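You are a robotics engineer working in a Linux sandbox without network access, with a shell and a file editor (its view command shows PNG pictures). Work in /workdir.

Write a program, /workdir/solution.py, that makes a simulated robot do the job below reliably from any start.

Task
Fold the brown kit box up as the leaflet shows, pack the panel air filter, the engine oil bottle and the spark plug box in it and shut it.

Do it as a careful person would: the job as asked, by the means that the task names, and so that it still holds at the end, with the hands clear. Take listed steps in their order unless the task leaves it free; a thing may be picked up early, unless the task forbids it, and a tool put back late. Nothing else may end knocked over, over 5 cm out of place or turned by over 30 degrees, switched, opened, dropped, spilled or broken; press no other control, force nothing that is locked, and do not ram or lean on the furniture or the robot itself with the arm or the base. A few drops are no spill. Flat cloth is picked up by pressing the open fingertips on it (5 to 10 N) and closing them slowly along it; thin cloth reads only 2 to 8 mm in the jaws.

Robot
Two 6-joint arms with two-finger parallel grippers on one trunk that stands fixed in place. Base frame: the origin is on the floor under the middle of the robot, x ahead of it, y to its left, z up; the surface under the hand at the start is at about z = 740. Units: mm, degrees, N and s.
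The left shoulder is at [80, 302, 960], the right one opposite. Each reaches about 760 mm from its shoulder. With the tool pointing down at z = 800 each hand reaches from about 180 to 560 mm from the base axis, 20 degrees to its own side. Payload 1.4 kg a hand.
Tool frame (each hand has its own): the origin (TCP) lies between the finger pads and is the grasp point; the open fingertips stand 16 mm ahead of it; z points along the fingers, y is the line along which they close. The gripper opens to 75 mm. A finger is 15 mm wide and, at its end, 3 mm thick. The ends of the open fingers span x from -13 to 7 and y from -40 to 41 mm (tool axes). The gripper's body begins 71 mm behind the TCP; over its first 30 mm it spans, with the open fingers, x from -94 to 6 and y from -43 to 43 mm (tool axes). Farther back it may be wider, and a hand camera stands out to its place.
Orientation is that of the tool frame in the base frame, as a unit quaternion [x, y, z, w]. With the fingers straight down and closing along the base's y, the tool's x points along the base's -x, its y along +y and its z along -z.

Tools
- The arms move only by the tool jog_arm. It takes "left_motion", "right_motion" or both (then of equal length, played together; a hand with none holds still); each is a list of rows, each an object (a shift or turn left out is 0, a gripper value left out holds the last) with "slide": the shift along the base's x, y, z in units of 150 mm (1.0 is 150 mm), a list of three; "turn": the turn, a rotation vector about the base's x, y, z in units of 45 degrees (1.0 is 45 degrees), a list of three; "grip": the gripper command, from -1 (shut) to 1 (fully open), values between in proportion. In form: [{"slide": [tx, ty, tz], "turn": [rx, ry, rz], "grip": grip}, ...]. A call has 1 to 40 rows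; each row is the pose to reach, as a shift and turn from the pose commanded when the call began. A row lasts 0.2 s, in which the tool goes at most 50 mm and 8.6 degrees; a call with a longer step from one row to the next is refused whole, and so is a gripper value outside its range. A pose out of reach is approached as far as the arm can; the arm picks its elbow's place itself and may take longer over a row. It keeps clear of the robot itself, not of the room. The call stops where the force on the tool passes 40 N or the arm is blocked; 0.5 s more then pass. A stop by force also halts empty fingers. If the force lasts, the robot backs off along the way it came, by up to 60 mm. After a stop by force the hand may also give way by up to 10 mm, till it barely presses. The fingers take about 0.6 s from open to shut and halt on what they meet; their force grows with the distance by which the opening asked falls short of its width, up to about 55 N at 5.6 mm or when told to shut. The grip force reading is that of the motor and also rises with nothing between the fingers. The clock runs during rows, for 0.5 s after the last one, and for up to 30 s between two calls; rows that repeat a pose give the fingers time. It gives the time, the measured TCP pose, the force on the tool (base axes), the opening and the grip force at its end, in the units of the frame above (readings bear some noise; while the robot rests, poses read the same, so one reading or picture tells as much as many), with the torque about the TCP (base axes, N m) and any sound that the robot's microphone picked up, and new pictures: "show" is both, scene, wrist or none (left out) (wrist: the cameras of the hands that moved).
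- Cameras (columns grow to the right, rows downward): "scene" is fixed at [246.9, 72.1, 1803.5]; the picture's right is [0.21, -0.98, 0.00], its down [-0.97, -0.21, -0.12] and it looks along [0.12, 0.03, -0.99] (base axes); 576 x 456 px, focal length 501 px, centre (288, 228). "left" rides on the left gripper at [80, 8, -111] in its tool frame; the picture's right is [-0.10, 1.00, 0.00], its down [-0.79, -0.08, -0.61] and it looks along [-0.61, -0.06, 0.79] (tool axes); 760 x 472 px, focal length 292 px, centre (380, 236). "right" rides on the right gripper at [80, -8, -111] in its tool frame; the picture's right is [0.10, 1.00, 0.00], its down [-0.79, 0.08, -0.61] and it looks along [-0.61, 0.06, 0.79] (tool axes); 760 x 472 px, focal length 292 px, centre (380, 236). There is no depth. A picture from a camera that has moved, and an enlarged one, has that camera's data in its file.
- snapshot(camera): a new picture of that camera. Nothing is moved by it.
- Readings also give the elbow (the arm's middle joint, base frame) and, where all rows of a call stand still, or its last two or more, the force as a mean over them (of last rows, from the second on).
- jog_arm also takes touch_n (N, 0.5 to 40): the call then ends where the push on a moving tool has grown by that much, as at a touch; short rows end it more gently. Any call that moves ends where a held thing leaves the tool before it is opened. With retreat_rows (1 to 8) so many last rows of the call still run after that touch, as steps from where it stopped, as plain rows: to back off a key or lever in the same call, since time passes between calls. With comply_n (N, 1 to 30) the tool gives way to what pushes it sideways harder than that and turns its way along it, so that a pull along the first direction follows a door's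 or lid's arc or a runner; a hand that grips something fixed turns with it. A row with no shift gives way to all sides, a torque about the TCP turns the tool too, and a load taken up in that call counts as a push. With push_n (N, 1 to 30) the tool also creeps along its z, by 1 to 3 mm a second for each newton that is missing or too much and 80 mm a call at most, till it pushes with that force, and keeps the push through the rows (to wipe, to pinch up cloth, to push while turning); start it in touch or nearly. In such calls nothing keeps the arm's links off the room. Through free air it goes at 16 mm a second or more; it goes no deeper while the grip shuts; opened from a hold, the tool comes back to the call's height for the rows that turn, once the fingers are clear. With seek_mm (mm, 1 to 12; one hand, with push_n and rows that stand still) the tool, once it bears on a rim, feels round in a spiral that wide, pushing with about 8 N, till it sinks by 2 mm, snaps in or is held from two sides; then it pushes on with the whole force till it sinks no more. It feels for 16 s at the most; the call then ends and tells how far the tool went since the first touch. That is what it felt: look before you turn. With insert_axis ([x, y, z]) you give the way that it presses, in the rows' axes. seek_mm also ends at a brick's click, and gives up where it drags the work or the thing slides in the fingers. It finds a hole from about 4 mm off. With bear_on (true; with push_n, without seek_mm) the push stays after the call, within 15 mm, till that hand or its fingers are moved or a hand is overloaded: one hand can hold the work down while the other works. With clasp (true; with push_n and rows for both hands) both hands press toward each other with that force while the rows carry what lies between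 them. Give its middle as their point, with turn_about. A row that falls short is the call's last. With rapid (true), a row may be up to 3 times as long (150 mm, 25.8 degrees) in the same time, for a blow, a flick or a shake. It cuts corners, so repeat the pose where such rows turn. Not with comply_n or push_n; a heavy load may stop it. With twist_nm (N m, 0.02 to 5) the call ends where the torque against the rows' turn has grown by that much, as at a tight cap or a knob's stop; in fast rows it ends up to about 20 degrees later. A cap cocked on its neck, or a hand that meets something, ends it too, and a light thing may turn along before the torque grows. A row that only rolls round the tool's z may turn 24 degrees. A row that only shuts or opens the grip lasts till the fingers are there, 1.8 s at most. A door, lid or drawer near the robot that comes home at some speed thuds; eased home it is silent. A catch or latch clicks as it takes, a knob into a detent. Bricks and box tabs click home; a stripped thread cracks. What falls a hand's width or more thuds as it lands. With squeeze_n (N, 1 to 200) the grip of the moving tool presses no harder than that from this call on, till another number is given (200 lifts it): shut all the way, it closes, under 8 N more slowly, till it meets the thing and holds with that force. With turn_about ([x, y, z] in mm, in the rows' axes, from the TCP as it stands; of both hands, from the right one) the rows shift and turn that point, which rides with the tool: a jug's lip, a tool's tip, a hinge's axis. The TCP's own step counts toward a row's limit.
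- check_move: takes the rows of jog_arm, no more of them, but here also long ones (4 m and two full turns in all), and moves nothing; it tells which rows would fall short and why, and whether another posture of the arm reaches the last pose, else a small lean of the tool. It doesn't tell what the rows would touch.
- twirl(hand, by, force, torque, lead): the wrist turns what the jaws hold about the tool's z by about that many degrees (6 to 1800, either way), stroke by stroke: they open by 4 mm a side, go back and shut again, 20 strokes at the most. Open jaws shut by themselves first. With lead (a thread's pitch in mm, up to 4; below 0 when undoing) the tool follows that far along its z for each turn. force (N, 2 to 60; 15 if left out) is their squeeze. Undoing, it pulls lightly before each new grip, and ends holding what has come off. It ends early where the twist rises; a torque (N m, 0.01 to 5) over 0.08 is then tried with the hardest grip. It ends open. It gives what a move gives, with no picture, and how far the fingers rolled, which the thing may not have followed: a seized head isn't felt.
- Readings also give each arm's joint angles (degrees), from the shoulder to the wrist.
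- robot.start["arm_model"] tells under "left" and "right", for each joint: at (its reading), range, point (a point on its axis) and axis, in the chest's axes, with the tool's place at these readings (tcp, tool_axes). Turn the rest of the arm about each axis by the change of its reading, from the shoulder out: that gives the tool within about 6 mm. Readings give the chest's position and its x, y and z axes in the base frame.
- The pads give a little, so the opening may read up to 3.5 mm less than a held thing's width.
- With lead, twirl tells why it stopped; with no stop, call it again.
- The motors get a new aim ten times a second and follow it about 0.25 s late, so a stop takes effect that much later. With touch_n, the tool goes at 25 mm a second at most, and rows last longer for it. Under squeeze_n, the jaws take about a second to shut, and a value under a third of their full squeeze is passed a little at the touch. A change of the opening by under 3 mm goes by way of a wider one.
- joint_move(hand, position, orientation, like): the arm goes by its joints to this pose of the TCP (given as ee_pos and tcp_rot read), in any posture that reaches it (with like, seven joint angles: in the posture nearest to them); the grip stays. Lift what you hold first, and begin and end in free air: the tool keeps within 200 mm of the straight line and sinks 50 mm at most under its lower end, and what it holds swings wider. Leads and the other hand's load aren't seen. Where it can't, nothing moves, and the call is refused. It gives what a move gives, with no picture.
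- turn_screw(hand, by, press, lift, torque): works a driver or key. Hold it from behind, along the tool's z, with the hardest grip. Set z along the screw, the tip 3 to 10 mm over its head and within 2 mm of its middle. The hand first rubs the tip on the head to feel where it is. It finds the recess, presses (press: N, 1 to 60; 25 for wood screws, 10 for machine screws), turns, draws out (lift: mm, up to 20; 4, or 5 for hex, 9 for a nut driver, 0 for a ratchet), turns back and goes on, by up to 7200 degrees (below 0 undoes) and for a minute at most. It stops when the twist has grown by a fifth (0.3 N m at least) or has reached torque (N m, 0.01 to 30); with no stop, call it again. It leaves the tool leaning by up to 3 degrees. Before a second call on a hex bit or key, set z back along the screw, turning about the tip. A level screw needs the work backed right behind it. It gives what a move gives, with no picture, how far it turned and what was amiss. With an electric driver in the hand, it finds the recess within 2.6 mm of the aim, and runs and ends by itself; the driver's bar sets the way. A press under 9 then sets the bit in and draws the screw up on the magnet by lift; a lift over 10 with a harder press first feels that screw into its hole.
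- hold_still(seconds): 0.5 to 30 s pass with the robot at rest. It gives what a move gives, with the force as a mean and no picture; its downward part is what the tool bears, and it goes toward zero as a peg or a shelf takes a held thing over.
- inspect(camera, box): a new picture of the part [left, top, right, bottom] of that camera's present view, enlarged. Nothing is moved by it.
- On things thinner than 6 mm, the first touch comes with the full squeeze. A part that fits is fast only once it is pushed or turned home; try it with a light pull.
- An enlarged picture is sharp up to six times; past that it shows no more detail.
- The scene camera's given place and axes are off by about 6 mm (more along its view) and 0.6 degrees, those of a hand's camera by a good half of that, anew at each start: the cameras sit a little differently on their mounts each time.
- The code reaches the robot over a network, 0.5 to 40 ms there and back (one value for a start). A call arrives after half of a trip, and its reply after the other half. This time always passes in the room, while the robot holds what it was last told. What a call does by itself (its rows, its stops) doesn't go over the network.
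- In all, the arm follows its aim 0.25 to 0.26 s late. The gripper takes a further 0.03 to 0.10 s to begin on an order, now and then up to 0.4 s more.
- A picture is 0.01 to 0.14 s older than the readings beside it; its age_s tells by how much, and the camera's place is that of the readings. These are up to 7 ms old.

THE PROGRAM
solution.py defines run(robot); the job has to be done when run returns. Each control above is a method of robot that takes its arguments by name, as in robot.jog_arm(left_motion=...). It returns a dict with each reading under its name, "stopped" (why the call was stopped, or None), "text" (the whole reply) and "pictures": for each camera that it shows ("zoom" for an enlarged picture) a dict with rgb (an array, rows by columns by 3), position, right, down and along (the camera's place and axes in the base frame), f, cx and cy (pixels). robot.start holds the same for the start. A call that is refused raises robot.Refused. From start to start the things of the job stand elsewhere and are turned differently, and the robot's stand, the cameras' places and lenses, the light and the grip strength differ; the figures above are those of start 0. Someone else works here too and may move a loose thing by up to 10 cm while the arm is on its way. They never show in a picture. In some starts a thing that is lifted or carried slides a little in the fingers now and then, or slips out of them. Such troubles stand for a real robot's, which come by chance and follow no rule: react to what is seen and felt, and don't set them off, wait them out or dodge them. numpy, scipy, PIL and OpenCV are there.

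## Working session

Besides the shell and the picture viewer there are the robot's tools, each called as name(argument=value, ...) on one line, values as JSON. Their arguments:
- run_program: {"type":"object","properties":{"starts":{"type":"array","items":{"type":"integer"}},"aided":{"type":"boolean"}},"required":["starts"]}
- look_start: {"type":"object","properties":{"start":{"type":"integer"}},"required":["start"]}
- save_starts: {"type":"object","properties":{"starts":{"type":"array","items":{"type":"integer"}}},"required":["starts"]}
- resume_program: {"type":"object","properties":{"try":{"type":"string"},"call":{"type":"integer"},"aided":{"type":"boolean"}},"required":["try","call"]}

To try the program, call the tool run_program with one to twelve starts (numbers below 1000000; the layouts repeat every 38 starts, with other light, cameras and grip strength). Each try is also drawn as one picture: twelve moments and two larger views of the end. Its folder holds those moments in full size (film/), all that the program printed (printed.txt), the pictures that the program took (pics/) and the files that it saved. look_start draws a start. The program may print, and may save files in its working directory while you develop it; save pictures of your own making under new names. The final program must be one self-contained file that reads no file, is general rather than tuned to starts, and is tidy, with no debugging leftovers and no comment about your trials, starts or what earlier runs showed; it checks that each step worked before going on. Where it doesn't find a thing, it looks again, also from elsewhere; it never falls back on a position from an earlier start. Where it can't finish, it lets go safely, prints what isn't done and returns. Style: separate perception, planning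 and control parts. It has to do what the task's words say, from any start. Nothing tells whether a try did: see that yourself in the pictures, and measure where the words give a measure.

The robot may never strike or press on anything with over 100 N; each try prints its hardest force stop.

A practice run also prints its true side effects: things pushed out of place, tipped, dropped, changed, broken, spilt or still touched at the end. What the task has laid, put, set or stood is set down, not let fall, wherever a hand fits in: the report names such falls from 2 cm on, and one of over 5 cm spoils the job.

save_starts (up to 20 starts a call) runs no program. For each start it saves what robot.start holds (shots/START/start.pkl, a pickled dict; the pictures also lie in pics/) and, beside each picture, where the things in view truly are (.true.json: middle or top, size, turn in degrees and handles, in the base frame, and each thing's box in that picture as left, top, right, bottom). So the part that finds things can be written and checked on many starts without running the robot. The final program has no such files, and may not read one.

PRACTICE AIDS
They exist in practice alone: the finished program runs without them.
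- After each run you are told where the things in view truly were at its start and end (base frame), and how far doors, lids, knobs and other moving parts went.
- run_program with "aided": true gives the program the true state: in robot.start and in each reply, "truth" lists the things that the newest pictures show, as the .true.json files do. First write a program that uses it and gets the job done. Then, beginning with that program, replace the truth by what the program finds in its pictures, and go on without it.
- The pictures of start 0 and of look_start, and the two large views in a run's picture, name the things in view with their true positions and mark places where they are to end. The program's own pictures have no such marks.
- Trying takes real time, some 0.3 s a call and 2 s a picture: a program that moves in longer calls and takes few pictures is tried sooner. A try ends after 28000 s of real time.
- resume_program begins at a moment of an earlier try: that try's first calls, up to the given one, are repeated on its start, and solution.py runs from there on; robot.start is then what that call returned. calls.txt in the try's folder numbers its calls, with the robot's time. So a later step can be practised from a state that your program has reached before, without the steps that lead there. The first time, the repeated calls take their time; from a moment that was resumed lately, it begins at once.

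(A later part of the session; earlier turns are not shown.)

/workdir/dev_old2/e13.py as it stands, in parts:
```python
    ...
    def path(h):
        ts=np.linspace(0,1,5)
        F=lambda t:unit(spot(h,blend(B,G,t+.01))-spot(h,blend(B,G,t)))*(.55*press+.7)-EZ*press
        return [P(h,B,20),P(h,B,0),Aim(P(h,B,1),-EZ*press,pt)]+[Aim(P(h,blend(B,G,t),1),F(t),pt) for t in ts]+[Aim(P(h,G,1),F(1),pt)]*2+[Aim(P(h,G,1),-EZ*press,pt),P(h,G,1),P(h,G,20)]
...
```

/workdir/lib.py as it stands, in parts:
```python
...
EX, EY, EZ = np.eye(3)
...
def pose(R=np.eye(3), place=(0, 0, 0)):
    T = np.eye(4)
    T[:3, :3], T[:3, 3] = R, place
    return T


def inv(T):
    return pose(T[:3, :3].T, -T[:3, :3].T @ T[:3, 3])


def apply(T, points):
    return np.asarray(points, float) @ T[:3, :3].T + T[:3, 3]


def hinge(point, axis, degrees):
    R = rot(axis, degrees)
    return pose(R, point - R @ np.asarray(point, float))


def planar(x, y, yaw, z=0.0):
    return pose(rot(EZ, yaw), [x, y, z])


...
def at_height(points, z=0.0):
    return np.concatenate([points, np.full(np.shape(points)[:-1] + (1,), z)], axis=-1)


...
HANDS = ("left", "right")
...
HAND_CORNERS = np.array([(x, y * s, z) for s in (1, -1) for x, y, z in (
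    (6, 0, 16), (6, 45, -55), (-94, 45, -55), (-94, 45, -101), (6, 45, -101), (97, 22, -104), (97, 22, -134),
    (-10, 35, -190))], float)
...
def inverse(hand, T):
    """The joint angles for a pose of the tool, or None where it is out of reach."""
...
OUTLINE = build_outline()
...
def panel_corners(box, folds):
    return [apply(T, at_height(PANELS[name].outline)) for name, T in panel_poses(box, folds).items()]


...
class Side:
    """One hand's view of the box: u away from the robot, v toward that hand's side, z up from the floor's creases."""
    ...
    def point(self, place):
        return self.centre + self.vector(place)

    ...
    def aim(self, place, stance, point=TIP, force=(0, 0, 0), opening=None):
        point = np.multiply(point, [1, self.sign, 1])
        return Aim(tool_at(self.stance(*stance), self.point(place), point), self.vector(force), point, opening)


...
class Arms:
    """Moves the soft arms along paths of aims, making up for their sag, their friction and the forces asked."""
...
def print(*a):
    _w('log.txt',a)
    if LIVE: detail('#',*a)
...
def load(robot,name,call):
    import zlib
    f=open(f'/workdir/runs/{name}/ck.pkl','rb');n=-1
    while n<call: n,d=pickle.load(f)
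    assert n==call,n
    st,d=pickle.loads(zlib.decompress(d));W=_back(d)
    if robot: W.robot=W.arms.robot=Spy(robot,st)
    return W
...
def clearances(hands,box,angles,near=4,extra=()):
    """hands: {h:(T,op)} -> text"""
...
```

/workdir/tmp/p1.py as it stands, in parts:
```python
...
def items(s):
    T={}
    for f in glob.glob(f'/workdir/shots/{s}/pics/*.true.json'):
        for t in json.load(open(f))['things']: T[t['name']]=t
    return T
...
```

```bash
cd /workdir; cat src/d_see.py; ls dev tmp | head -60; ls runs | tail -20; sed -n 1,200p dev/geom.py | grep -n "^def "
```

```text
# ======================================================================================================
# Perception: pictures, the flat blank, the parts and the table
# ======================================================================================================

# Ranges of log(red / green), of log(blue / green) and of their sum, counted from the table's own colour.
TINTS = {"table": ((-0.25, 0.25), (-0.16, 0.2), (-9, 9)),
         "card": ((0.42, 0.95), (-0.7, -0.13), (0.08, 9)),
         "white": ((0.25, 0.65), (-0.12, 0.2), (-9, 9)),
         "panel air filter": ((1.0, 9), (-1.2, 0), (0.4, 9)),
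         "engine oil bottle": ((-9, 0.05), (-1.2, -0.19), (-9, 9)),
         "spark plug box": ((0.3, 1.1), (-9, -0.4), (-9, 0))}
CELL = 4.0
GRID = np.dstack(np.meshgrid(np.arange(-150, 1100, CELL), np.arange(-800, 800, CELL)))


class Picture:
    """A picture with its camera's pose. Taking colours relative to the table removes the camera's colour cast."""

    def __init__(self, data, camera):
        self.camera, self.f, self.centre = camera, data["f"], np.array([data["cx"], data["cy"]]) - 0.5
        self.light = np.log(cv2.GaussianBlur(data["rgb"].astype("f4"), (0, 0), 0.7) + 4)
        chroma = self.light[..., ::2] - self.light[..., 1:2]
        teal = (chroma[..., 0] < -0.15) & (abs(chroma[..., 1]) < 0.3) & (self.light[..., 1] > 4.2)
        chroma -= np.median(chroma[teal], axis=0) if teal.mean() > 0.02 else np.float32([-0.42, -0.03])
        self.tint = np.dstack([chroma, chroma.sum(2)])
        self.masks = {}

    def mask(self, name):
        if name not in self.masks:
            low, high = np.transpose(TINTS[name])
            self.masks[name] = ((cv2.inRange(self.tint, low, high) > 0) & (self.light.max(2) > 3.7)).astype("f4")
        return self.masks[name]

    def project(self, points):
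        seen = apply(inv(self.camera), points)
        return seen[..., :2] / np.maximum(seen[..., 2:], 1) * self.f + self.centre

    def on_plane(self, pixels, z):
        rays = at_height((pixels - self.centre) / self.f, 1) @ self.camera[:3, :3].T
        return self.camera[:3, 3] + rays * (z - self.camera[2, 3]) / np.minimum(rays[..., 2:], -1e-3)

    def scale(self, points):
        """Pixels per mm at these points."""
        return self.f / np.maximum(apply(inv(self.camera), points)[..., 2], 30)

    def from_above(self, name):
        return sample(self.mask(name), self.project(at_height(GRID, TABLE + CARD)))


def sample(image, pixels):
    return cv2.remap(image, pixels.clip(-9, 9999).astype("f4"), None, cv2.INTER_LINEAR)


def camera_pose(data):
    u, _, vt = np.linalg.svd(np.c_[data["right"], data["down"], data["along"]])
    return pose(u @ vt, data["position"])


def edge_samples(polygon, step):
    """Evenly spaced points on a polygon's edges, with the outward normals."""
    points, normals = [], []
    for a, b in zip(polygon, np.roll(polygon, -1, 0)):
        count = int(np.linalg.norm(b - a) / step + 0.25)
        points += [a + (k + 0.5) / count * (b - a) for k in range(count)]
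        normals += [unit((b - a)[::-1] * [1, -1])] * count
    return np.array(points), np.array(normals)


def search_blank(picture, yaws):
    """The rough pose of the flat blank: its outline is matched with the table as seen from above."""
    seen = 1.3 * picture.from_above("card") - 0.7 * picture.from_above("table") - 0.3
    half, found = int(320 / CELL), []
    for yaw in yaws:
        shape = np.zeros((2 * half + 1, 2 * half + 1), "f4")
        cv2.fillPoly(shape, [np.int32(16 * (OUTLINE @ rot(EZ, yaw)[:2, :2].T / CELL + half))], 1, shift=4)
        template = 2 * shape - cv2.dilate(shape, np.ones((11, 11), "u1"))
        _, score, _, (column, row) = cv2.minMaxLoc(cv2.matchTemplate(seen, template, cv2.TM_CCORR))
        found.append((score, *GRID[row + half, column + half], yaw))
    return planar(*max(found)[1:], TABLE + CARD / 2)


def match_outline(picture, blank, reach):
    """Points of the blank's cut edge, the pixels within reach where card meets table, and weighted normals."""
    points, normals = edge_samples(OUTLINE, 6)
    points, normals = apply(blank, at_height(points, CARD / 2)), at_height(normals) @ blank[:3, :3].T
    pixels = picture.project(points)
    across = unit(picture.project(points + np.cross(EZ, normals)) - pixels)[:, ::-1] * [-1, 1]
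    steps = np.arange(-reach - 5, reach + 5.1, 0.5)
    lines = pixels[:, None] + steps[:, None] * across[:, None]
    drop = -np.gradient(np.exp(sample(picture.light, lines)[..., 0]), axis=1)
    card, table = (sample(picture.mask(name), lines) > 0.7 for name in ("card", "table"))
    score = drop * (np.roll(card, 6, 1) & np.roll(table, -9, 1) & (abs(steps) <= reach)) / (1 + (steps / reach) ** 2)
    rows, best = np.arange(len(points)), score.argmax(1).clip(1, len(steps) - 2)
    before, peak, after = (drop[rows, best + k] for k in (-1, 0, 1))
    offsets = steps[best] + 0.5 * np.clip((before - after) / (2 * (before - 2 * peak + after) - 1e-6), -1, 1)
    eye = picture.camera[:3, 3] - points
    cut_face = ((eye * normals).sum(1) / eye[:, 2]).clip(0, 3) * CARD * picture.scale(points)
    good = score[rows, best] > 2
    return points[good], (pixels + offsets[:, None] * across)[good], (across / (1 + cut_face[:, None]))[good]


def fit_blank(picture, blank, reaches):
    """Refines the blank's place on the table; None where too little of its edge is seen."""
    for reach in reaches:
        points, pixels, normals = match_outline(picture, blank, reach)
        if len(points) < 60:
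            return None
        points = apply(inv(blank), points)
        fit = least_squares(lambda x: ((picture.project(apply(blank @ planar(*x), points)) - pixels) * normals).sum(1),
                            np.zeros(3), loss="cauchy", f_scale=reach / 6)
        blank = blank @ planar(*fit.x)
    return blank


def fit_camera(picture, blank, reaches, spread=(100, 100, 100, 20, 20, 20)):
    """The pose of the camera that sees the blank as the picture shows it; None where the outline doesn't fit."""
    guess, x = picture.camera, np.zeros(6)

    def misfit(x):
        picture.camera = guess @ small_pose(x)
        return np.r_[((picture.project(points) - pixels) * normals).sum(1), x / spread * reach / 8]

    for reach in reaches:
        points, pixels, normals = match_outline(picture, blank, reach)
        if len(points) < 50:
            return None
        x = least_squares(misfit, x, loss="cauchy", f_scale=reach / 8, x_scale=spread).x
    return picture.camera if np.median(abs(misfit(x))) < 0.6 else None


def fit_part(picture, pixels, size, rounding, level):
    """Lays a rounded block on a level so that its outline fits these pixels. Gives the misfit and its pose."""
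    directions = np.array([(cos(a), sin(a)) for a in range(0, 360, 15)]).T
    corners = list(itertools.product((-1, 1), repeat=3)) * (np.divide(size, 2) - rounding) + size[2] / 2 * EZ
    extent = (pixels @ directions).max(0) + 0.5
    centre, sides, yaw = cv2.minAreaRect(picture.on_plane(pixels, level + size[2] / 2)[:, :2].astype("f4"))
    scale = picture.scale([*centre, level])

    def misfit(x):
        placed = apply(planar(*x, level), corners)
        outline = picture.project(placed) @ directions + rounding * picture.scale(placed)[:, None]
        return (outline.max(0) - extent) / scale

    fits = [least_squares(misfit, [*centre, yaw + turn], method="lm") for turn in (0, 90)]
    best = min(fits, key=lambda fit: fit.cost)
    return np.sqrt(np.mean(best.fun**2)), planar(*best.x, level)


class Sighting(NamedTuple):
    """A part as it lies: the pose of the middle of its underside, x along its length, and its size."""
    misfit: float
    pose: np.ndarray
    size: np.ndarray

    def corners(self, margin=0.0):
        square = np.array([(-1, -1), (1, -1), (1, 1), (-1, 1)])
        return apply(self.pose, at_height(square * (self.size[:2] / 2 + margin)))


def find_part(picture, part, level=TABLE):
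    """The best sighting of a part that lies flat or on its edge, or None."""
    mask = cv2.morphologyEx(picture.mask(part.name), cv2.MORPH_OPEN, np.ones((2, 2), "u1")) * picture.mask(part.name)
    _, labels, stats, _ = cv2.connectedComponentsWithStats(cv2.dilate(mask.astype("u1"), np.ones((7, 7), "u1")))
    length, width, height = part.size
    found = []
    for label in 1 + np.argsort(-stats[1:, cv2.CC_STAT_AREA])[:4]:
        pixels = cv2.convexHull(cv2.findNonZero(mask * (labels == label))).reshape(-1, 2)
        for size, doubt in (((length, width, height), 0), ((length, height, width), 1.5)):
            misfit, T = fit_part(picture, pixels, size, part.rounding, level)
            ends = [[(s * (length / 2 + x), 0, 0.7 * size[2]) for x in range(6, 18)] for s in (1, -1)]
            white = sample(picture.mask("white"), picture.project(apply(T, ends))).mean(1)
            T = T @ planar(np.sign(white[0] - white[1]) * part.cap / 2, 0, 0)
            if misfit < 4.5 and np.hypot(*T[:2, 3]) < 950:
                found.append(Sighting(misfit + doubt, T, np.add(size, [part.cap, 0, 0])))
    return min(found, key=lambda sighting: sighting.misfit, default=None)


def lies_in_box(picture, part, box):
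    """Whether a good share of a part is seen through the open top of the box."""
    mouth = apply(box, at_height(np.dstack(np.meshgrid(np.arange(-82.0, 83), np.arange(-56.0, 57))), WALL))
    return sample(picture.mask(part.name), picture.project(mouth)).sum() > 0.15 * part.size[0] * part.size[1]


def footprint(points, margin=0.0):
    """The cells of the table's grid that lie within a margin of the convex hull of some points."""
    cells = np.zeros(GRID.shape[:2], "u1")
    cv2.fillPoly(cells, [cv2.convexHull(np.int32((np.asarray(points)[:, :2] - GRID[0, 0]) / CELL + 0.5))], 1)
    return distance_from(cells) <= margin


def distance_from(cells):
    return CELL * cv2.distanceTransform(np.uint8(cells == 0), cv2.DIST_L2, 5)


def on_grid(values, points):
    return sample(values, (np.atleast_2d(points)[None, :, :2] - GRID[0, 0]) / CELL)[0]


def map_table(pictures, things):
    """The cells where the table is bare, or would be without the given things (each an array of points)."""
    bare = np.uint8(sum(picture.from_above("table") > 0.5 for picture in pictures) > 0)
    _, labels, stats, _ = cv2.connectedComponentsWithStats(cv2.medianBlur(bare, 5))
    bare = (labels > 0) & (stats[labels, cv2.CC_STAT_AREA] > 0.1 * stats[1:, cv2.CC_STAT_AREA].max())
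    covered = np.any([footprint(points, 25) for points in things], axis=0)
    return cv2.medianBlur(np.uint8(footprint(GRID[bare]) & (bare | covered)), 7) > 0


dev:
ed.py
fake.py
fake_extra.py
geom.py
harness.py
mont.py

tmp:
a.png
b.png
cal1.py
cal17.pkl
cal2.py
cal26.pkl
cal3.py
cal4.py
cal5.py
cont.py
edges.txt
g1.py
g2.py
g3.py
g4.py
g5.py
geo.py
grip.py
i1.py
i2.py
i3.py
i4.py
i5.py
k.py
lay.py
m0.png
m1.png
ortho.py
ortho_raw.png
p1.py
p2.py
p3.py
pr.py
pr2.py
skills_grip.py
tip.py
zero.py
067_start26
068_start26
069_start26
070_start26
071_start26
072_start26
073_start26
074_start26
075_start0
075_start18
075_start25
075_start3
075_start37
075_start9
076_start18
076_start25
076_start26
076_start37
076_start4
076_start9
2:def _cyl(a,b,r,n=10):
5:def _bx(x,y,z): return np.array([(a,b,c) for a in x for b in y for c in z],float)
7:def hand_parts(h,op):
15:def _cloud(V,step=4):
22:def hand_cloud(h,op):
25:def arm_parts(h,T):
31:def plate_dist(P,poly):
37:def clearances(hands,box,angles,near=4,extra=()):
60:def draw(hands,box,angles,az=-20,el=25,size=(420,330),scale=.75,centre=(0,0,70),label='',things=()):
81:def sheet(ims,n=3,path='/workdir/tmp/a.png'):
84:def joint_margin(h,T):
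```

```bash
cd /workdir; ./dt 076_start37 306 352
```

```text
306 fsw l[0 200 10]F[-2 -2 2]o0.0 r[25 90 30]F[0 2 0]o2.1 
307 fsw l[0 201 9]F[-2 0 1]o0.0 r[26 84 19]F[-1 0 -7]o2.1 Ro=1 B=88 Lo=9 Lt=5 Li=4 x=423 y=-1 z=742 tilt=0
308 fsw l[2 69 46]F[5 -2 -10]o47.9 r[27 85 18]F[3 -1 -9]o2.1 LFe=112 Lo=91 RBe=103 Lt=63 LBe=112 Li=49 x=412 y=-10 yaw=-84
309 fsw l[5 78 31]F[-1 2 -2]o29.4 r[27 86 18]F[0 1 -8]o2.1 LFe=89 Lo=88 Lt=74 LBe=90 Li=77
310 fsw l[5 83 30]F[-2 3 1]o15.8 r[27 86 18]F[0 0 -8]o2.1 Lt=77 Li=92
 STOP 311 stopped in row 1 (left hand): the held thing left the tool
311 fsw l[8 86 31]F[-1 0 0]o10.5 r[30 85 21]F[0 0 -1]o2.1 Lo=90 Lt=69 Li=110 x=415 y=-8 yaw=-86
312 fsw l[8 86 31]F[0 0 0]o10.5 r[29 85 20]F[0 -1 -1]o2.1 
313 fsw l[8 85 16]F[0 -1 -7]o10.5 r[29 85 20]F[2 0 -2]o2.1 Lt=76 Li=104
314 fsw l[-2 88 7]F[1 -1 -3]o29.6 r[29 85 20]F[1 0 -2]o2.1 
315 lock_side_wall l[-3 89 71]F[3 -2 0]o29.6 r[29 85 20]F[1 -2 -2]o2.1 RBe=99 Lw=-2 x=419 y=-4 yaw=-89
316 lock_side_wall l[-2 89 71]F[3 -2 0]o0.0 r[29 85 20]F[1 0 -2]o2.1 
# NOTE 317 heard click, click
317 lock_side_wall l[-31 118 127]F[-2 2 0]o0.0 r[29 85 20]F[0 -1 -2]o2.1 Lt=83
318 leave l[-31 118 127]F[-3 1 0]o0.0 r[28 85 20]F[-2 2 1]o2.1 
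319 leave l[-31 118 127]F[-2 1 0]o0.0 r[23 86 18]F[-1 0 0]o36.1 
320 leave l[-31 119 127]F[-2 1 0]o0.0 r[-3 80 95]F[-2 2 1]o36.1 Li=96 lid=-4
321 rest SW r[-4 80 95]F[-1 0 0]o36.1 
322 rest SW 
# 325 432s roll the right side wall over
326 clamp_side_wall SW l[-28 89 99]F[3 -2 0]o0.0 
327 clamp_side_wall l[7 90 23]F[2 -1 -2]o50.0 
328 clamp_side_wall l[8 89 23]F[1 -1 -1]o9.0 y=-6
329 fsw SW l[8 89 23]F[0 -1 -1]o9.0 r[1 250 60]F[3 1 -3]o36.1 
330 fsw l[8 91 24]F[-3 2 -1]o9.0 r[0 239 12]F[0 0 -1]o0.0 z=751 tilt=6
331 fsw l[8 91 24]F[-3 1 -1]o9.0 r[0 201 8]F[-2 -2 0]o0.0 
332 fsw l[6 91 21]F[0 0 -16]o9.0 r[0 201 8]F[-1 -2 2]o0.0 Ro=7 Rt=4 Ri=3 y=-3 z=742 tilt=0
333 fsw l[8 92 21]F[1 1 -15]o9.0 r[0 73 43]F[4 -2 -7]o48.1 RFe=107 Ro=91 Rt=64 Ri=52 RBe=108
334 fsw l[8 92 21]F[4 -1 -15]o9.0 r[3 80 29]F[2 0 -4]o29.0 F=86 RFe=91 Rt=94 Ri=54 RBe=92
335 fsw l[8 92 21]F[5 -2 -15]o9.0 r[2 85 30]F[0 0 -2]o17.6 Rt=86 Ri=78
336 fsw l[8 92 21]F[3 -1 -16]o9.0 r[3 87 31]F[-3 1 0]o12.8 Rt=72 Ri=100
337 fsw l[8 92 21]F[4 -2 -15]o9.0 r[3 87 31]F[0 0 -1]o12.6 Ro=89 RBe=90
338 fsw l[8 92 21]F[4 -3 -16]o9.0 r[7 87 13]F[2 -1 -7]o13.4 Ri=104
339 fsw l[8 92 21]F[3 -2 -16]o9.0 r[8 86 14]F[0 1 0]o30.4 RFe=89 Rt=68 Ri=96
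340 lock_side_wall l[8 92 21]F[3 0 -14]o9.0 r[-1 90 71]F[3 -2 -1]o30.2 Ro=56 Rt=49 Ri=59
341 lock_side_wall l[8 92 21]F[3 -1 -15]o9.0 r[-1 90 72]F[3 -2 0]o0.0 Ro=51
342 lock_side_wall l[8 92 21]F[2 -2 -16]o9.0 r[-30 120 130]F[-3 1 0]o0.0 
343 leave l[9 92 23]F[0 1 -2]o9.0 r[-30 120 130]F[-2 0 0]o0.0 
344 leave l[9 92 22]F[1 0 -2]o35.9 r[-30 120 130]F[-2 1 0]o0.0 
345 leave l[-11 89 106]F[-2 1 2]o35.9 r[-30 120 130]F[-2 2 1]o0.0 
346 rest SW r[-30 120 130]F[-2 2 1]o0.0 Ro=49
347 rest SW 
# 350 468s roll the right side wall over
351 clamp_side_wall SW l[-28 89 99]F[2 -3 1]o35.9 
352 clamp_side_wall l[7 90 20]F[2 -2 -2]o50.0 
```

```bash
cd /workdir; ./dt 076_start26 275 284; echo; ./dt 076_start9 308 317; echo; ./dt 076_start4 243 262 | cut -c1-170
```

```text
275 fsw l[1 71 43]F[3 -2 -6]o48.1 r[25 85 17]F[1 0 -7]o2.1 RBe=100 LFe=104 Lo=91 Li=50 Lt=67 x=422 y=-3 yaw=-88
276 fsw l[5 77 31]F[1 0 -5]o29.2 r[25 85 17]F[2 0 -8]o2.1 LFe=92 Li=54 Lt=92 LBe=93
277 fsw l[5 83 31]F[-2 1 -2]o16.8 r[25 86 17]F[1 -1 -8]o2.1 Li=82 Lt=83
 STOP 278 stopped in row 1 (left hand): the held thing left the tool
278 fsw l[7 85 33]F[1 0 1]o13.2 r[27 85 19]F[0 -1 -1]o2.1 LFe=90 Lo=89 Li=103 Lt=69 LBe=90 x=424
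279 fsw l[7 85 33]F[1 -1 0]o11.1 r[27 85 19]F[0 0 -1]o2.1 Li=105
280 fsw l[9 85 14]F[0 0 -8]o11.1 r[27 86 19]F[1 0 -2]o2.1 Li=108
281 fsw l[-1 90 7]F[1 0 -2]o30.0 r[27 86 19]F[1 0 -2]o2.1 
282 lock_side_wall l[-2 90 71]F[3 -1 0]o30.0 r[27 85 19]F[0 0 -1]o2.1 Ro=0 RBe=98 LFe=88 Lo=56 Li=61 Lt=47 y=-1
283 lock_side_wall l[-2 90 71]F[2 -1 0]o0.0 r[27 85 19]F[0 0 -1]o2.1 Lo=50
284 lock_side_wall l[-32 120 129]F[-3 1 0]o0.0 r[27 85 19]F[0 1 -1]o2.1 yaw=-90

308 fsw l[2 70 43]F[1 0 -4]o47.9 r[26 87 18]F[1 -2 -7]o2.1 RBe=99 LFe=106 Lo=91 Lt=65 LBe=104 Li=51 x=416 y=7 yaw=-87
309 fsw l[4 78 29]F[1 1 -4]o29.2 r[26 86 18]F[3 -3 -7]o2.1 LFe=91 Lo=89 Lt=92 LBe=92 Li=56
310 fsw l[4 83 30]F[-2 2 0]o17.2 r[26 85 18]F[3 -2 -9]o2.1 Lt=85 Li=81
 STOP 311 stopped in row 1 (left hand): the held thing left the tool
311 fsw l[6 85 31]F[0 1 0]o13.7 r[28 85 20]F[0 0 -1]o2.1 Lt=70 LBe=90 Li=103 x=418
312 fsw l[6 85 31]F[1 -1 -1]o10.8 r[28 85 20]F[0 -1 -1]o2.1 Li=107
 STOP 313 stopped in row 5 (right hand): the force on the tool passed its limit at 40 N (the readings are from after the
313 fsw l[8 87 23]F[-2 2 -1]o8.8 r[28 84 21]F[1 0 -1]o2.1 Li=110
# Trying to roll the left side wall over: stopped in row 5 (right hand): the force on the tool passed its limit at 40 N (the readings are from after the stop)
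314 withdraw l[8 85 25]F[-1 2 1]o19.1 r[28 84 21]F[0 0 0]o2.1 LFe=89 Li=98 y=9
315 withdraw l[-23 86 76]F[-1 1 2]o29.2 r[28 83 21]F[0 0 0]o2.1 RBe=104 Lo=55 Lt=47 Li=61 x=409 y=4 yaw=-83
316 withdraw l[-23 85 168]F[1 -1 2]o38.4 r[28 83 20]F[0 0 1]o2.1 
317 withdraw l[-23 84 168]F[-1 -1 2]o38.4 r[28 82 20]F[2 -2 -1]o12.2 RBe=99 B=78

243 fsw r[21 85 16]F[3 -1 -6]o2.0 B=88 RFe=100 y=-4
# NOTE 244 the left forearm leant on something, up to 12 N 
244 right_front_wall SW l[-69 42 99]F[0 -2 -1]o0.0 r[21 85 16]F[2 0 -6]o2.0 
245 right_front_wall l[-61 41 30]F[3 -1 0]o7.5 r[21 85 16]F[1 1 -6]o2.0 F=85
246 right_front_wall l[-60 41 30]F[2 0 -1]o2.5 r[21 85 16]F[2 0 -6]o2.0 F=90
247 right_front_wall l[-59 42 30]F[0 0 -1]o40.5 r[21 85 16]F[2 0 -6]o2.0 F=84
# NOTE 248 left hand out of reach, approached as far as the arm can row 3 (row 3: the arm would meet the other arm; short by 21.0 mm and 0.0 degrees)
248 right_front_wall l[-59 40 90]F[-1 1 2]o40.5 r[21 85 16]F[1 -1 -6]o2.0 
# Trying to roll the left side wall over: left hand out of reach, approached as far as the arm can
249 withdraw l[-59 41 91]F[-2 1 1]o50.5 r[21 85 16]F[2 0 -7]o2.0 
250 withdraw l[-59 71 142]F[1 0 1]o60.5 r[21 85 16]F[2 -1 -7]o2.0 
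251 withdraw l[-58 73 234]F[3 -1 2]o70.0 r[21 85 16]F[1 0 -7]o2.0 
252 withdraw l[-58 73 235]F[2 0 2]o70.0 r[20 85 14]F[1 -2 -1]o11.8 RBe=95 B=78
253 withdraw l[-58 73 235]F[1 0 1]o70.0 r[-12 82 62]F[0 1 1]o21.8 
254 withdraw l[-58 73 235]F[2 0 1]o70.0 r[-12 83 153]F[-1 1 2]o31.8 
# NOTE 255 the left forearm leant on something, up to 13 N 
255 rest SW r[-12 83 153]F[0 0 1]o31.8 
# NOTE 256 the left forearm leant on something, up to 14 N 
256 rest SW 
# 259 363s roll the left side wall over
# NOTE 260 the left forearm leant on something, up to 14 N 
260 clamp_back_ear SW r[28 85 103]F[2 -3 1]o31.8 
# NOTE 261 the left forearm leant on something, up to 14 N 
261 clamp_back_ear r[32 86 30]F[3 -2 -1]o9.5 B=74
# NOTE 262 the left forearm leant on something, up to 11 N 
262 clamp_back_ear r[32 85 30]F[1 -1 -1]o2.8 RBe=97
# NOTE 263 the left forearm leant on something, up to 13 N 
```

```bash
cd /workdir; sed -n 1,60p dev/geom.py; cat dev/fake.py
```

```text
from scipy.spatial import ConvexHull
def _cyl(a,b,r,n=10):
    a,b=np.array(a,float),np.array(b,float);z=unit(b-a);x=unit(np.cross(z,[.3,.5,.8]));y=np.cross(z,x)
    c=[r*(np.cos(t)*x+np.sin(t)*y) for t in np.arange(n)*2*np.pi/n];return np.r_[a+c,b+c]
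def _bx(x,y,z): return np.array([(a,b,c) for a in x for b in y for c in z],float)
SECT=[(16,-6,2),(0,-25,5),(-14,-40,7.5),(-37,-69,20),(-52,-94,27)]
def hand_parts(h,op):
    P={}
    for s in (1,-1):
        for k,((z0,x0,t0),(z1,x1,t1)) in enumerate(zip(SECT,SECT[1:])):
            P[f"f{'+' if s>0 else '-'}{k}"]=np.r_[_bx((6,x0),(s*op/2,s*(op/2+t0)),(z0,)),_bx((6,x1),(s*op/2,s*(op/2+t1)),(z1,))]
    P['body']=_bx((6,-94),(43,-43),(-55,-101));P['motor']=_cyl((-44,0,-101),(-44,0,-195),30)
    P['cam']=_bx((66,96),(8*SIDE[h]-14,8*SIDE[h]+14),(-104,-134));P['stalk']=_cyl((-20,0,-122),(70,8*SIDE[h],-122),5,4)
    return P
def _cloud(V,step=4):
    H=ConvexHull(V);out=[]
    for a,b,c in V[H.simplices]:
        n=int(max(np.linalg.norm(b-a),np.linalg.norm(c-a),np.linalg.norm(c-b))/step)+1
        out+=[a+(b-a)*i/n+(c-a)*j/n for i in range(n+1) for j in range(n+1-i)]
    out=np.r_[V,out];_,i=np.unique(np.round(out/step*1.3),axis=0,return_index=True);return np.r_[V,out[i]]
_CL={}
def hand_cloud(h,op):
    if h not in _CL: _CL[h]={k:_cloud(v,2 if k in('f+0','f-0') else 4) for k,v in hand_parts(h,0).items()}
    return {k:v+[0,(op/2 if k[1]=='+' else -op/2) if k[0]=='f' else 0,0] for k,v in _CL[h].items()}
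def arm_parts(h,T):
    q=inverse(h,T)
    if q is None: return {}
    L=[l@pose(place=[0,300*SIDE[h],960]) for l in link_poses(h,q)]
    return {'j5':apply(L[3],_cyl((399,0,350),(399,0,410),30)),'j4':apply(L[3],_cyl((325,-36,324),(325,36,324),30)),'l4':apply(L[3],_cyl((335,0,340),(390,0,390),22,6)),
            'fore':apply(L[2],_cyl((130,0,324),(325,0,324),27)),'upper':apply(L[1],_cyl((80,0,0),(80,0,264),30))}
def plate_dist(P,poly):
    a=poly;b=np.roll(poly,-1,0);d=P[:,None,:2]-a;e=b-a
    t=((d*e).sum(2)/(e*e).sum(1)).clip(0,1);r=np.linalg.norm(d-t[...,None]*e,axis=2).min(1)
    cr=((a[:,1]>P[:,None,1])!=(b[:,1]>P[:,None,1]))&(d[...,0]<e[:,0]*d[...,1]/(e[:,1]+1e-9))
    r[cr.sum(1)%2==1]=0;z=abs(P[:,2])-1.5
    return np.where(r==0,z,np.hypot(r,z.clip(0)))
def clearances(hands,box,angles,near=4,extra=()):
    """hands: {h:(T,op)} -> text"""
    out=[];PP=panel_poses(box,angles);ALL={}
    for h,(T,op) in hands.items():
        C={k:apply(T,v) for k,v in hand_cloud(h,op).items()}
        C.update({k:_cloud(v,14) for k,v in arm_parts(h,T).items() if k!='upper'})
        names=np.concatenate([[k]*len(v) for k,v in C.items()]);P=np.concatenate(list(C.values()));ALL[h]=(names,P)
        m=joint_margin(h,T)
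        if m<9: out.append(f'{h[0]}:JOINT {m:.0f} {inverse(h,T)}')
        D={'table':P[:,2]-740+1e3*(P[:,0]<(extra or [0])[0]),'PLATE':np.hypot((P[:,0]-150).clip(0),(abs(P[:,2]-830)-20).clip(0))-18}
        for n,(_,_,_,poly) in PANELS.items():
            Q=apply(inv(PP[n]),P);k=(abs(Q[:,2])<near+2)&((Q[:,:2]>poly.min(0)-near)&(Q[:,:2]<poly.max(0)+near)).all(1)
            D[n]=np.full(len(P),99.)
            if k.any(): D[n][k]=plate_dist(Q[k],poly)
        for n,d in D.items():
            bad={}
            for i in np.nonzero(d<near)[0]: bad[names[i]]=min(bad.get(names[i],99),d[i])
            if bad and not (n in('table','floor') and set(bad)<={'f+0','f-0'} and min(bad.values())>-1): out.append(f"{h[0]}:{SHORT.get(n,n)}("+' '.join(f'{k}={v:.0f}' for k,v in bad.items())+')')
    if len(ALL)==2:
        from scipy.spatial import cKDTree
        (n1,P1),(n2,P2)=ALL.values();d,j=cKDTree(P2).query(P1,distance_upper_bound=40);i=d.argmin()
        if d[i]<25: out.append(f'ARMS {n1[i]}-{n2[j[i]]}={d[i]:.0f}')
    return ' '.join(out)
def draw(hands,box,angles,az=-20,el=25,size=(420,330),scale=.75,centre=(0,0,70),label='',things=()):
import sys;sys.path.insert(0,'/workdir');sys.path.insert(0,'/workdir/tmp')
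import lib as S,builtins
from lib import *
import p1
class Fake:
    class Refused(Exception): pass
    def __init__(s,n):
        s.start=pickle.load(open(f'/workdir/shots/{n}/start.pkl','rb'));s.t=0;s.seen=set();s.op={h:75 for h in HANDS};s.C=dict(REST);s.start.update(s.reply());s.width=2.2
    def reply(s):
        r={'stopped':None,'clock':s.t}
        for h in HANDS: r.update({h+'_ee_pos':s.C[h][:3,3],h+'_tcp_rot':Rotation.from_matrix(s.C[h][:3,:3]).as_quat(),h+'_wrist_force':[0,0,0],h+'_ft_torque':[0,0,0],h+'_opening':max(s.op[h],getattr(s,'width',2)),h+'_grip_force':0})
        return r
    def check(s,h,T):
        c=apply(T,HAND_CORNERS);pl=np.hypot((c[:,0]-150).clip(0),(abs(c[:,2]-830)-45).clip(0)).min();m=joint_margin(h,T);n=Spy.W.robot.st['n']
        if (m<5 or pl<20) and (n,h) not in s.seen: s.seen.add((n,h));builtins.print('!',n+1,h,'margin',round(m),'plate',round(pl),inverse(h,T),[f'{f.name}:{f.line[:50]}' for f in traceback.extract_stack() if 'arms.' in f.line][-1])
    def jog_arm(s,**k):
        for h in HANDS:
            C=P=s.C[h]
            for row in k.get(h+'_motion',[]):
                T=pose(rotvec(np.array(row.get('turn',[0,0,0]))*np.pi/4)@C[:3,:3],C[:3,3]+150*np.array(row.get('slide',[0,0,0])));g=apart(P,T);P=T
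                assert g[0]<50 and g[1]<8.6,('step',g);s.check(h,T)
                if 'grip' in row: s.op[h]=(row['grip']+1)*37.5
            s.C[h]=P
        s.t+=.5+.2*len(k.get('left_motion') or k['right_motion']);return s.reply()
    def joint_move(s,hand,position,orientation,like):
        W=Spy.W;T=pose(Rotation.from_quat(orientation).as_matrix(),position);a,b=inverse(hand,s.C[hand]),inverse(hand,T);home=apart(T,REST[hand])[0]<30
        folds={**W.folds,**(s.step.folds if home else {})};M=W.arms.model
        for t in np.linspace(0,1,9) if '-c' in sys.argv else ():
            o=other(hand);c=clearances({hand:(M[hand].tool(a+t*(b-a)),s.op[hand]),o:(M[o].tool(inverse(o,s.C[o])),s.op[o])},W.box,folds,near=10)
            c=' '.join(re.findall(hand[0]+r':[^:]*\)|ARMS.*',c))
            if c: builtins.print('  swing',Spy.W.robot.st['n']+1,'home' if home else 'out',t,c)
        s.C[hand]=T;s.check(hand,T);s.t+=1.8;return s.reply()
    def hold_still(s,seconds): s.t+=seconds;return s.reply()
n=int(([a for a in sys.argv[1:] if a.isdigit()]+[26])[0])
f=Fake(n);W=World(Spy(f));w=p1.world(n);W.box,W.parts,W.table,W.bench=w.box,w.parts,w.table,w.bench
World.snapshot=lambda s,h:None
S.find_part=lambda pic,part:W.parts[part]
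exec(open('/workdir/dev/fake_extra.py').read())
while step:=S._next(W):
    builtins.print(W.robot.st['n'],round(f.t),step.name);f.step=step
    f.width=W.parts[step.arguments[0]].size[1] if step.skill in(park_part,pack_part) else 2.2
    if step.skill==park_part: pl=plan_parking(W.arms.model,W.parts[step.arguments[0]],taken_cells(W,step.arguments[0]))
    step.skill(W,*step.arguments);W.arms.rest();W.folds.update(step.folds)
    if step.skill==park_part: W.parts[step.arguments[0]]=W.parts[step.arguments[0]]._replace(pose=pl[3])
    if step.skill==pack_part: del W.parts[step.arguments[0]]
    if step.skill==fold_side_wall: W.clicks[step.arguments[0]]=2
builtins.print('dry ok',W.robot.st['n'],round(f.t),'s')
```

```bash
cd /workdir; cat > tmp/q1.py <<'E'
import sys;sys.path.insert(0,'/workdir')
from lib import *
for X in (425,450):
  B=planar(X,0,-90,741.4);L,R=Side(B,'left'),Side(B,'right')
  f={'front':74,'back':88,**{f'{h} {e} ear':101 for h in HANDS for e in('front','back')}}
  Tr=hinge(R.point((59,88,0)),R.axes@EY,4.5)@R.aim((24,85,16),(46,0,-7)).T
  for v,st in ((42,(0,35,0,90)),(42,(0,45,0,90)),(50,(0,42,0,90)),(40,(0,10,0,-90)),(30,(0,0,0,-90))):
    for u,z,op in ((-68,100,50),(-68,30,50),(-59,30,3),(-59,110,40)):
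        T=L.aim((u,v,z),st).T
        builtins.print(X,v,st,u,z,clearances({'left':(T,op),'right':(Tr,3)},B,f).replace('r:RBe','').split('r:')[0][:70],re.findall('ARMS.*',clearances({'left':(T,op),'right':(Tr,3)},B,f)))
  break
E
python3 tmp/q1.py
```

```text
425 42 (0, 35, 0, 90) -68 100  ['ARMS f+3-j5=13']
425 42 (0, 35, 0, 90) -68 30  []
425 42 (0, 35, 0, 90) -59 30 l:F(f-0=2 f-1=3 f-2=2)  []
425 42 (0, 35, 0, 90) -59 110  ['ARMS f+3-j5=8']
425 42 (0, 45, 0, 90) -68 100  []
425 42 (0, 45, 0, 90) -68 30 l:LFe(f+2=2 f+3=3)  []
425 42 (0, 45, 0, 90) -59 30 l:F(f-0=2 f-1=2 f-2=-0) l:LFe(f+2=1 f+3=3)  []
425 42 (0, 45, 0, 90) -59 110  []
425 50 (0, 42, 0, 90) -68 100  []
425 50 (0, 42, 0, 90) -68 30 l:LFe(f+2=-1)  []
425 50 (0, 42, 0, 90) -59 30 l:F(f-0=2 f-1=3 f-2=0) l:LFe(f+2=-1 f-2=3)  []
425 50 (0, 42, 0, 90) -59 110  []
425 40 (0, 10, 0, -90) -68 100 l:JOINT -12 [ 31.9  22.2 109.3  43.2  81.5 122.3]  ['ARMS cam-l4=12']
425 40 (0, 10, 0, -90) -68 30 l:JOINT -12 [ 31.9  31.  114.9  28.8  81.5 122.3] l:LFe(f-1=-1 f-2=-1) ['ARMS cam-j5=6']
425 40 (0, 10, 0, -90) -59 30 l:JOINT -12 [ 31.2  32.3 112.7  29.8  81.5 121.5] l:F(f+0=3 f+1=4 f+2= ['ARMS cam-j5=5']
425 40 (0, 10, 0, -90) -59 110 l:JOINT -12 [ 31.2  22.8 106.   46.1  81.5 121.5]  ['ARMS cam-l4=13']
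425 30 (0, 0, 0, -90) -68 100 l:JOINT -17 [ 37.3  27.1  99.3  53.6  90.  127.3]  ['ARMS cam-j5=0']
425 30 (0, 0, 0, -90) -68 30 l:JOINT -17 [ 37.3  34.6 105.5  39.9  90.  127.3]  ['ARMS cam-motor=0']
425 30 (0, 0, 0, -90) -59 30 l:JOINT -16 [ 36.4  35.9 103.3  40.8  90.  126.4] l:F(f+0=3)  ['ARMS cam-motor=0']
425 30 (0, 0, 0, -90) -59 110 l:JOINT -16 [ 36.4  27.8  95.8  56.4  90.  126.4]  ['ARMS cam-l4=1']
```

```bash
cd /workdir; cat > tmp/q2.py <<'E'
import sys;sys.path.insert(0,'/workdir')
from lib import *
st=pickle.load(open('/workdir/shots/26/start.pkl','rb'))
A=Arms(type('R',(),dict(start=st)));M=A.model['right'].mount
pts={'cross':apply(planar(410,0,180,741),at_height(OUTLINE)),'face':np.concatenate(panel_corners(planar(425,0,-90,741),{'front':80,'back':75}))}
for tip,s in (((235,445,950),(22,22)),((247,313,950),(22,14)),((240,360,950),(15,15,25)),((235,375,950),(15,10,35)),((235,390,950),(15,0,45)),((240,380,940),(12,8,35))):
    T=Side(pose(),'right').aim(tip,s).T;C=T@M;o=[]
    for k,P in pts.items():
        Q=apply(inv(C),P);px=Q[:,:2]/Q[:,2:]*292;o.append(f'{k} {(abs(px)<[380,236]).all(1).mean():.2f} {px.min(0).round()} {px.max(0).round()}')
    builtins.print(tip,s,'q',inverse('right',T).round(),'wrist',apply(T,[-44,0,-166]).round(),'ymin',apply(T,HAND_CORNERS)[:,1].min().round(),'cam',C[:3,3].round(),*o)
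E
python3 tmp/q2.py; python3 - <<'E'
import pickle,glob,numpy as np
for s in range(38):
    d=pickle.load(open(f'/workdir/shots/{s}/start.pkl','rb'))['pictures']['scene']
    print(s,np.round(d['position']).astype(int).tolist(),int(d['f']),end=' | ')
E
```

```text
(235, 445, 950) (22, 22) q [-55.  -1. 111.  75.  60. -52.] wrist [ 208. -514. 1122.] ymin -550.0 cam [ 114. -486. 1029.] cross 0.90 [  36. -298.] [352. -40.] face 1.00 [  70. -160.] [299.  28.]
(247, 313, 950) (22, 14) q [-20. -28. 130.  61.  70. -14.] wrist [ 220. -358. 1130.] ymin -394.0 cam [ 126. -342. 1034.] cross 0.90 [ -23. -300.] [344. -18.] face 1.00 [  20. -133.] [297.  69.]
(240, 360, 950) (15, 15, 25) q [-28. -10. 117.  76.  69. -52.] wrist [ 256. -406. 1131.] ymin -463.0 cam [ 155. -437. 1047.] cross 1.00 [ -63. -120.] [203.  44.] face 1.00 [-27. -55.] [164. 126.]
(235, 375, 950) (15, 10, 35) q [-29. -11. 118.  76.  72. -63.] wrist [ 250. -404. 1134.] ymin -486.0 cam [ 160. -459. 1049.] cross 1.00 [-73. -81.] [184.  60.] face 1.00 [-39. -41.] [136. 144.]
(235, 390, 950) (15, 0, 45) q [-29. -18. 122.  72.  76. -73.] wrist [ 232. -393. 1137.] ymin -499.0 cam [ 163. -473. 1052.] cross 1.00 [-70. -65.] [178.  69.] face 1.00 [-41. -30.] [117. 163.]
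(240, 380, 940) (12, 8, 35) q [-26. -10. 119.  73.  76. -61.] wrist [ 259. -398. 1125.] ymin -485.0 cam [ 168. -459. 1046.] cross 1.00 [-64. -65.] [197.  77.] face 1.00 [-31. -26.] [147. 168.]
0 [247, 72, 1804] 500 | 1 [148, -120, 2191] 626 | 2 [47, 99, 1780] 626 | 3 [167, -143, 1740] 600 | 4 [331, 241, 1739] 389 | 5 [336, 30, 1831] 453 | 6 [224, 201, 1789] 444 | 7 [268, -259, 1799] 467 | 8 [49, 269, 2097] 626 | 9 [298, 105, 1792] 578 | 10 [380, -186, 1767] 490 | 11 [194, -97, 1840] 594 | 12 [53, 54, 1739] 429 | 13 [95, -60, 2120] 626 | 14 [47, 390, 2054] 626 | 15 [198, -27, 2099] 626 | 16 [247, -46, 1828] 483 | 17 [16, 86, 2088] 626 | 18 [168, -223, 1770] 471 | 19 [258, 205, 1804] 582 | 20 [270, 75, 1764] 435 | 21 [202, -232, 1743] 526 | 22 [227, -173, 1868] 461 | 23 [168, -218, 1780] 579 | 24 [159, 285, 1799] 606 | 25 [384, 78, 1787] 469 | 26 [132, -197, 1766] 528 | 27 [46, 169, 2116] 575 | 28 [191, 86, 1808] 450 | 29 [273, 196, 1760] 519 | 30 [264, -58, 1762] 454 | 31 [-58, -110, 2077] 626 | 32 [151, 48, 1741] 457 | 33 [319, 233, 1810] 489 | 34 [342, -125, 1834] 443 | 35 [102, -414, 2077] 626 | 36 [260, -140, 1778] 449 | 37 [280, -779, 1368] 475 | 
```

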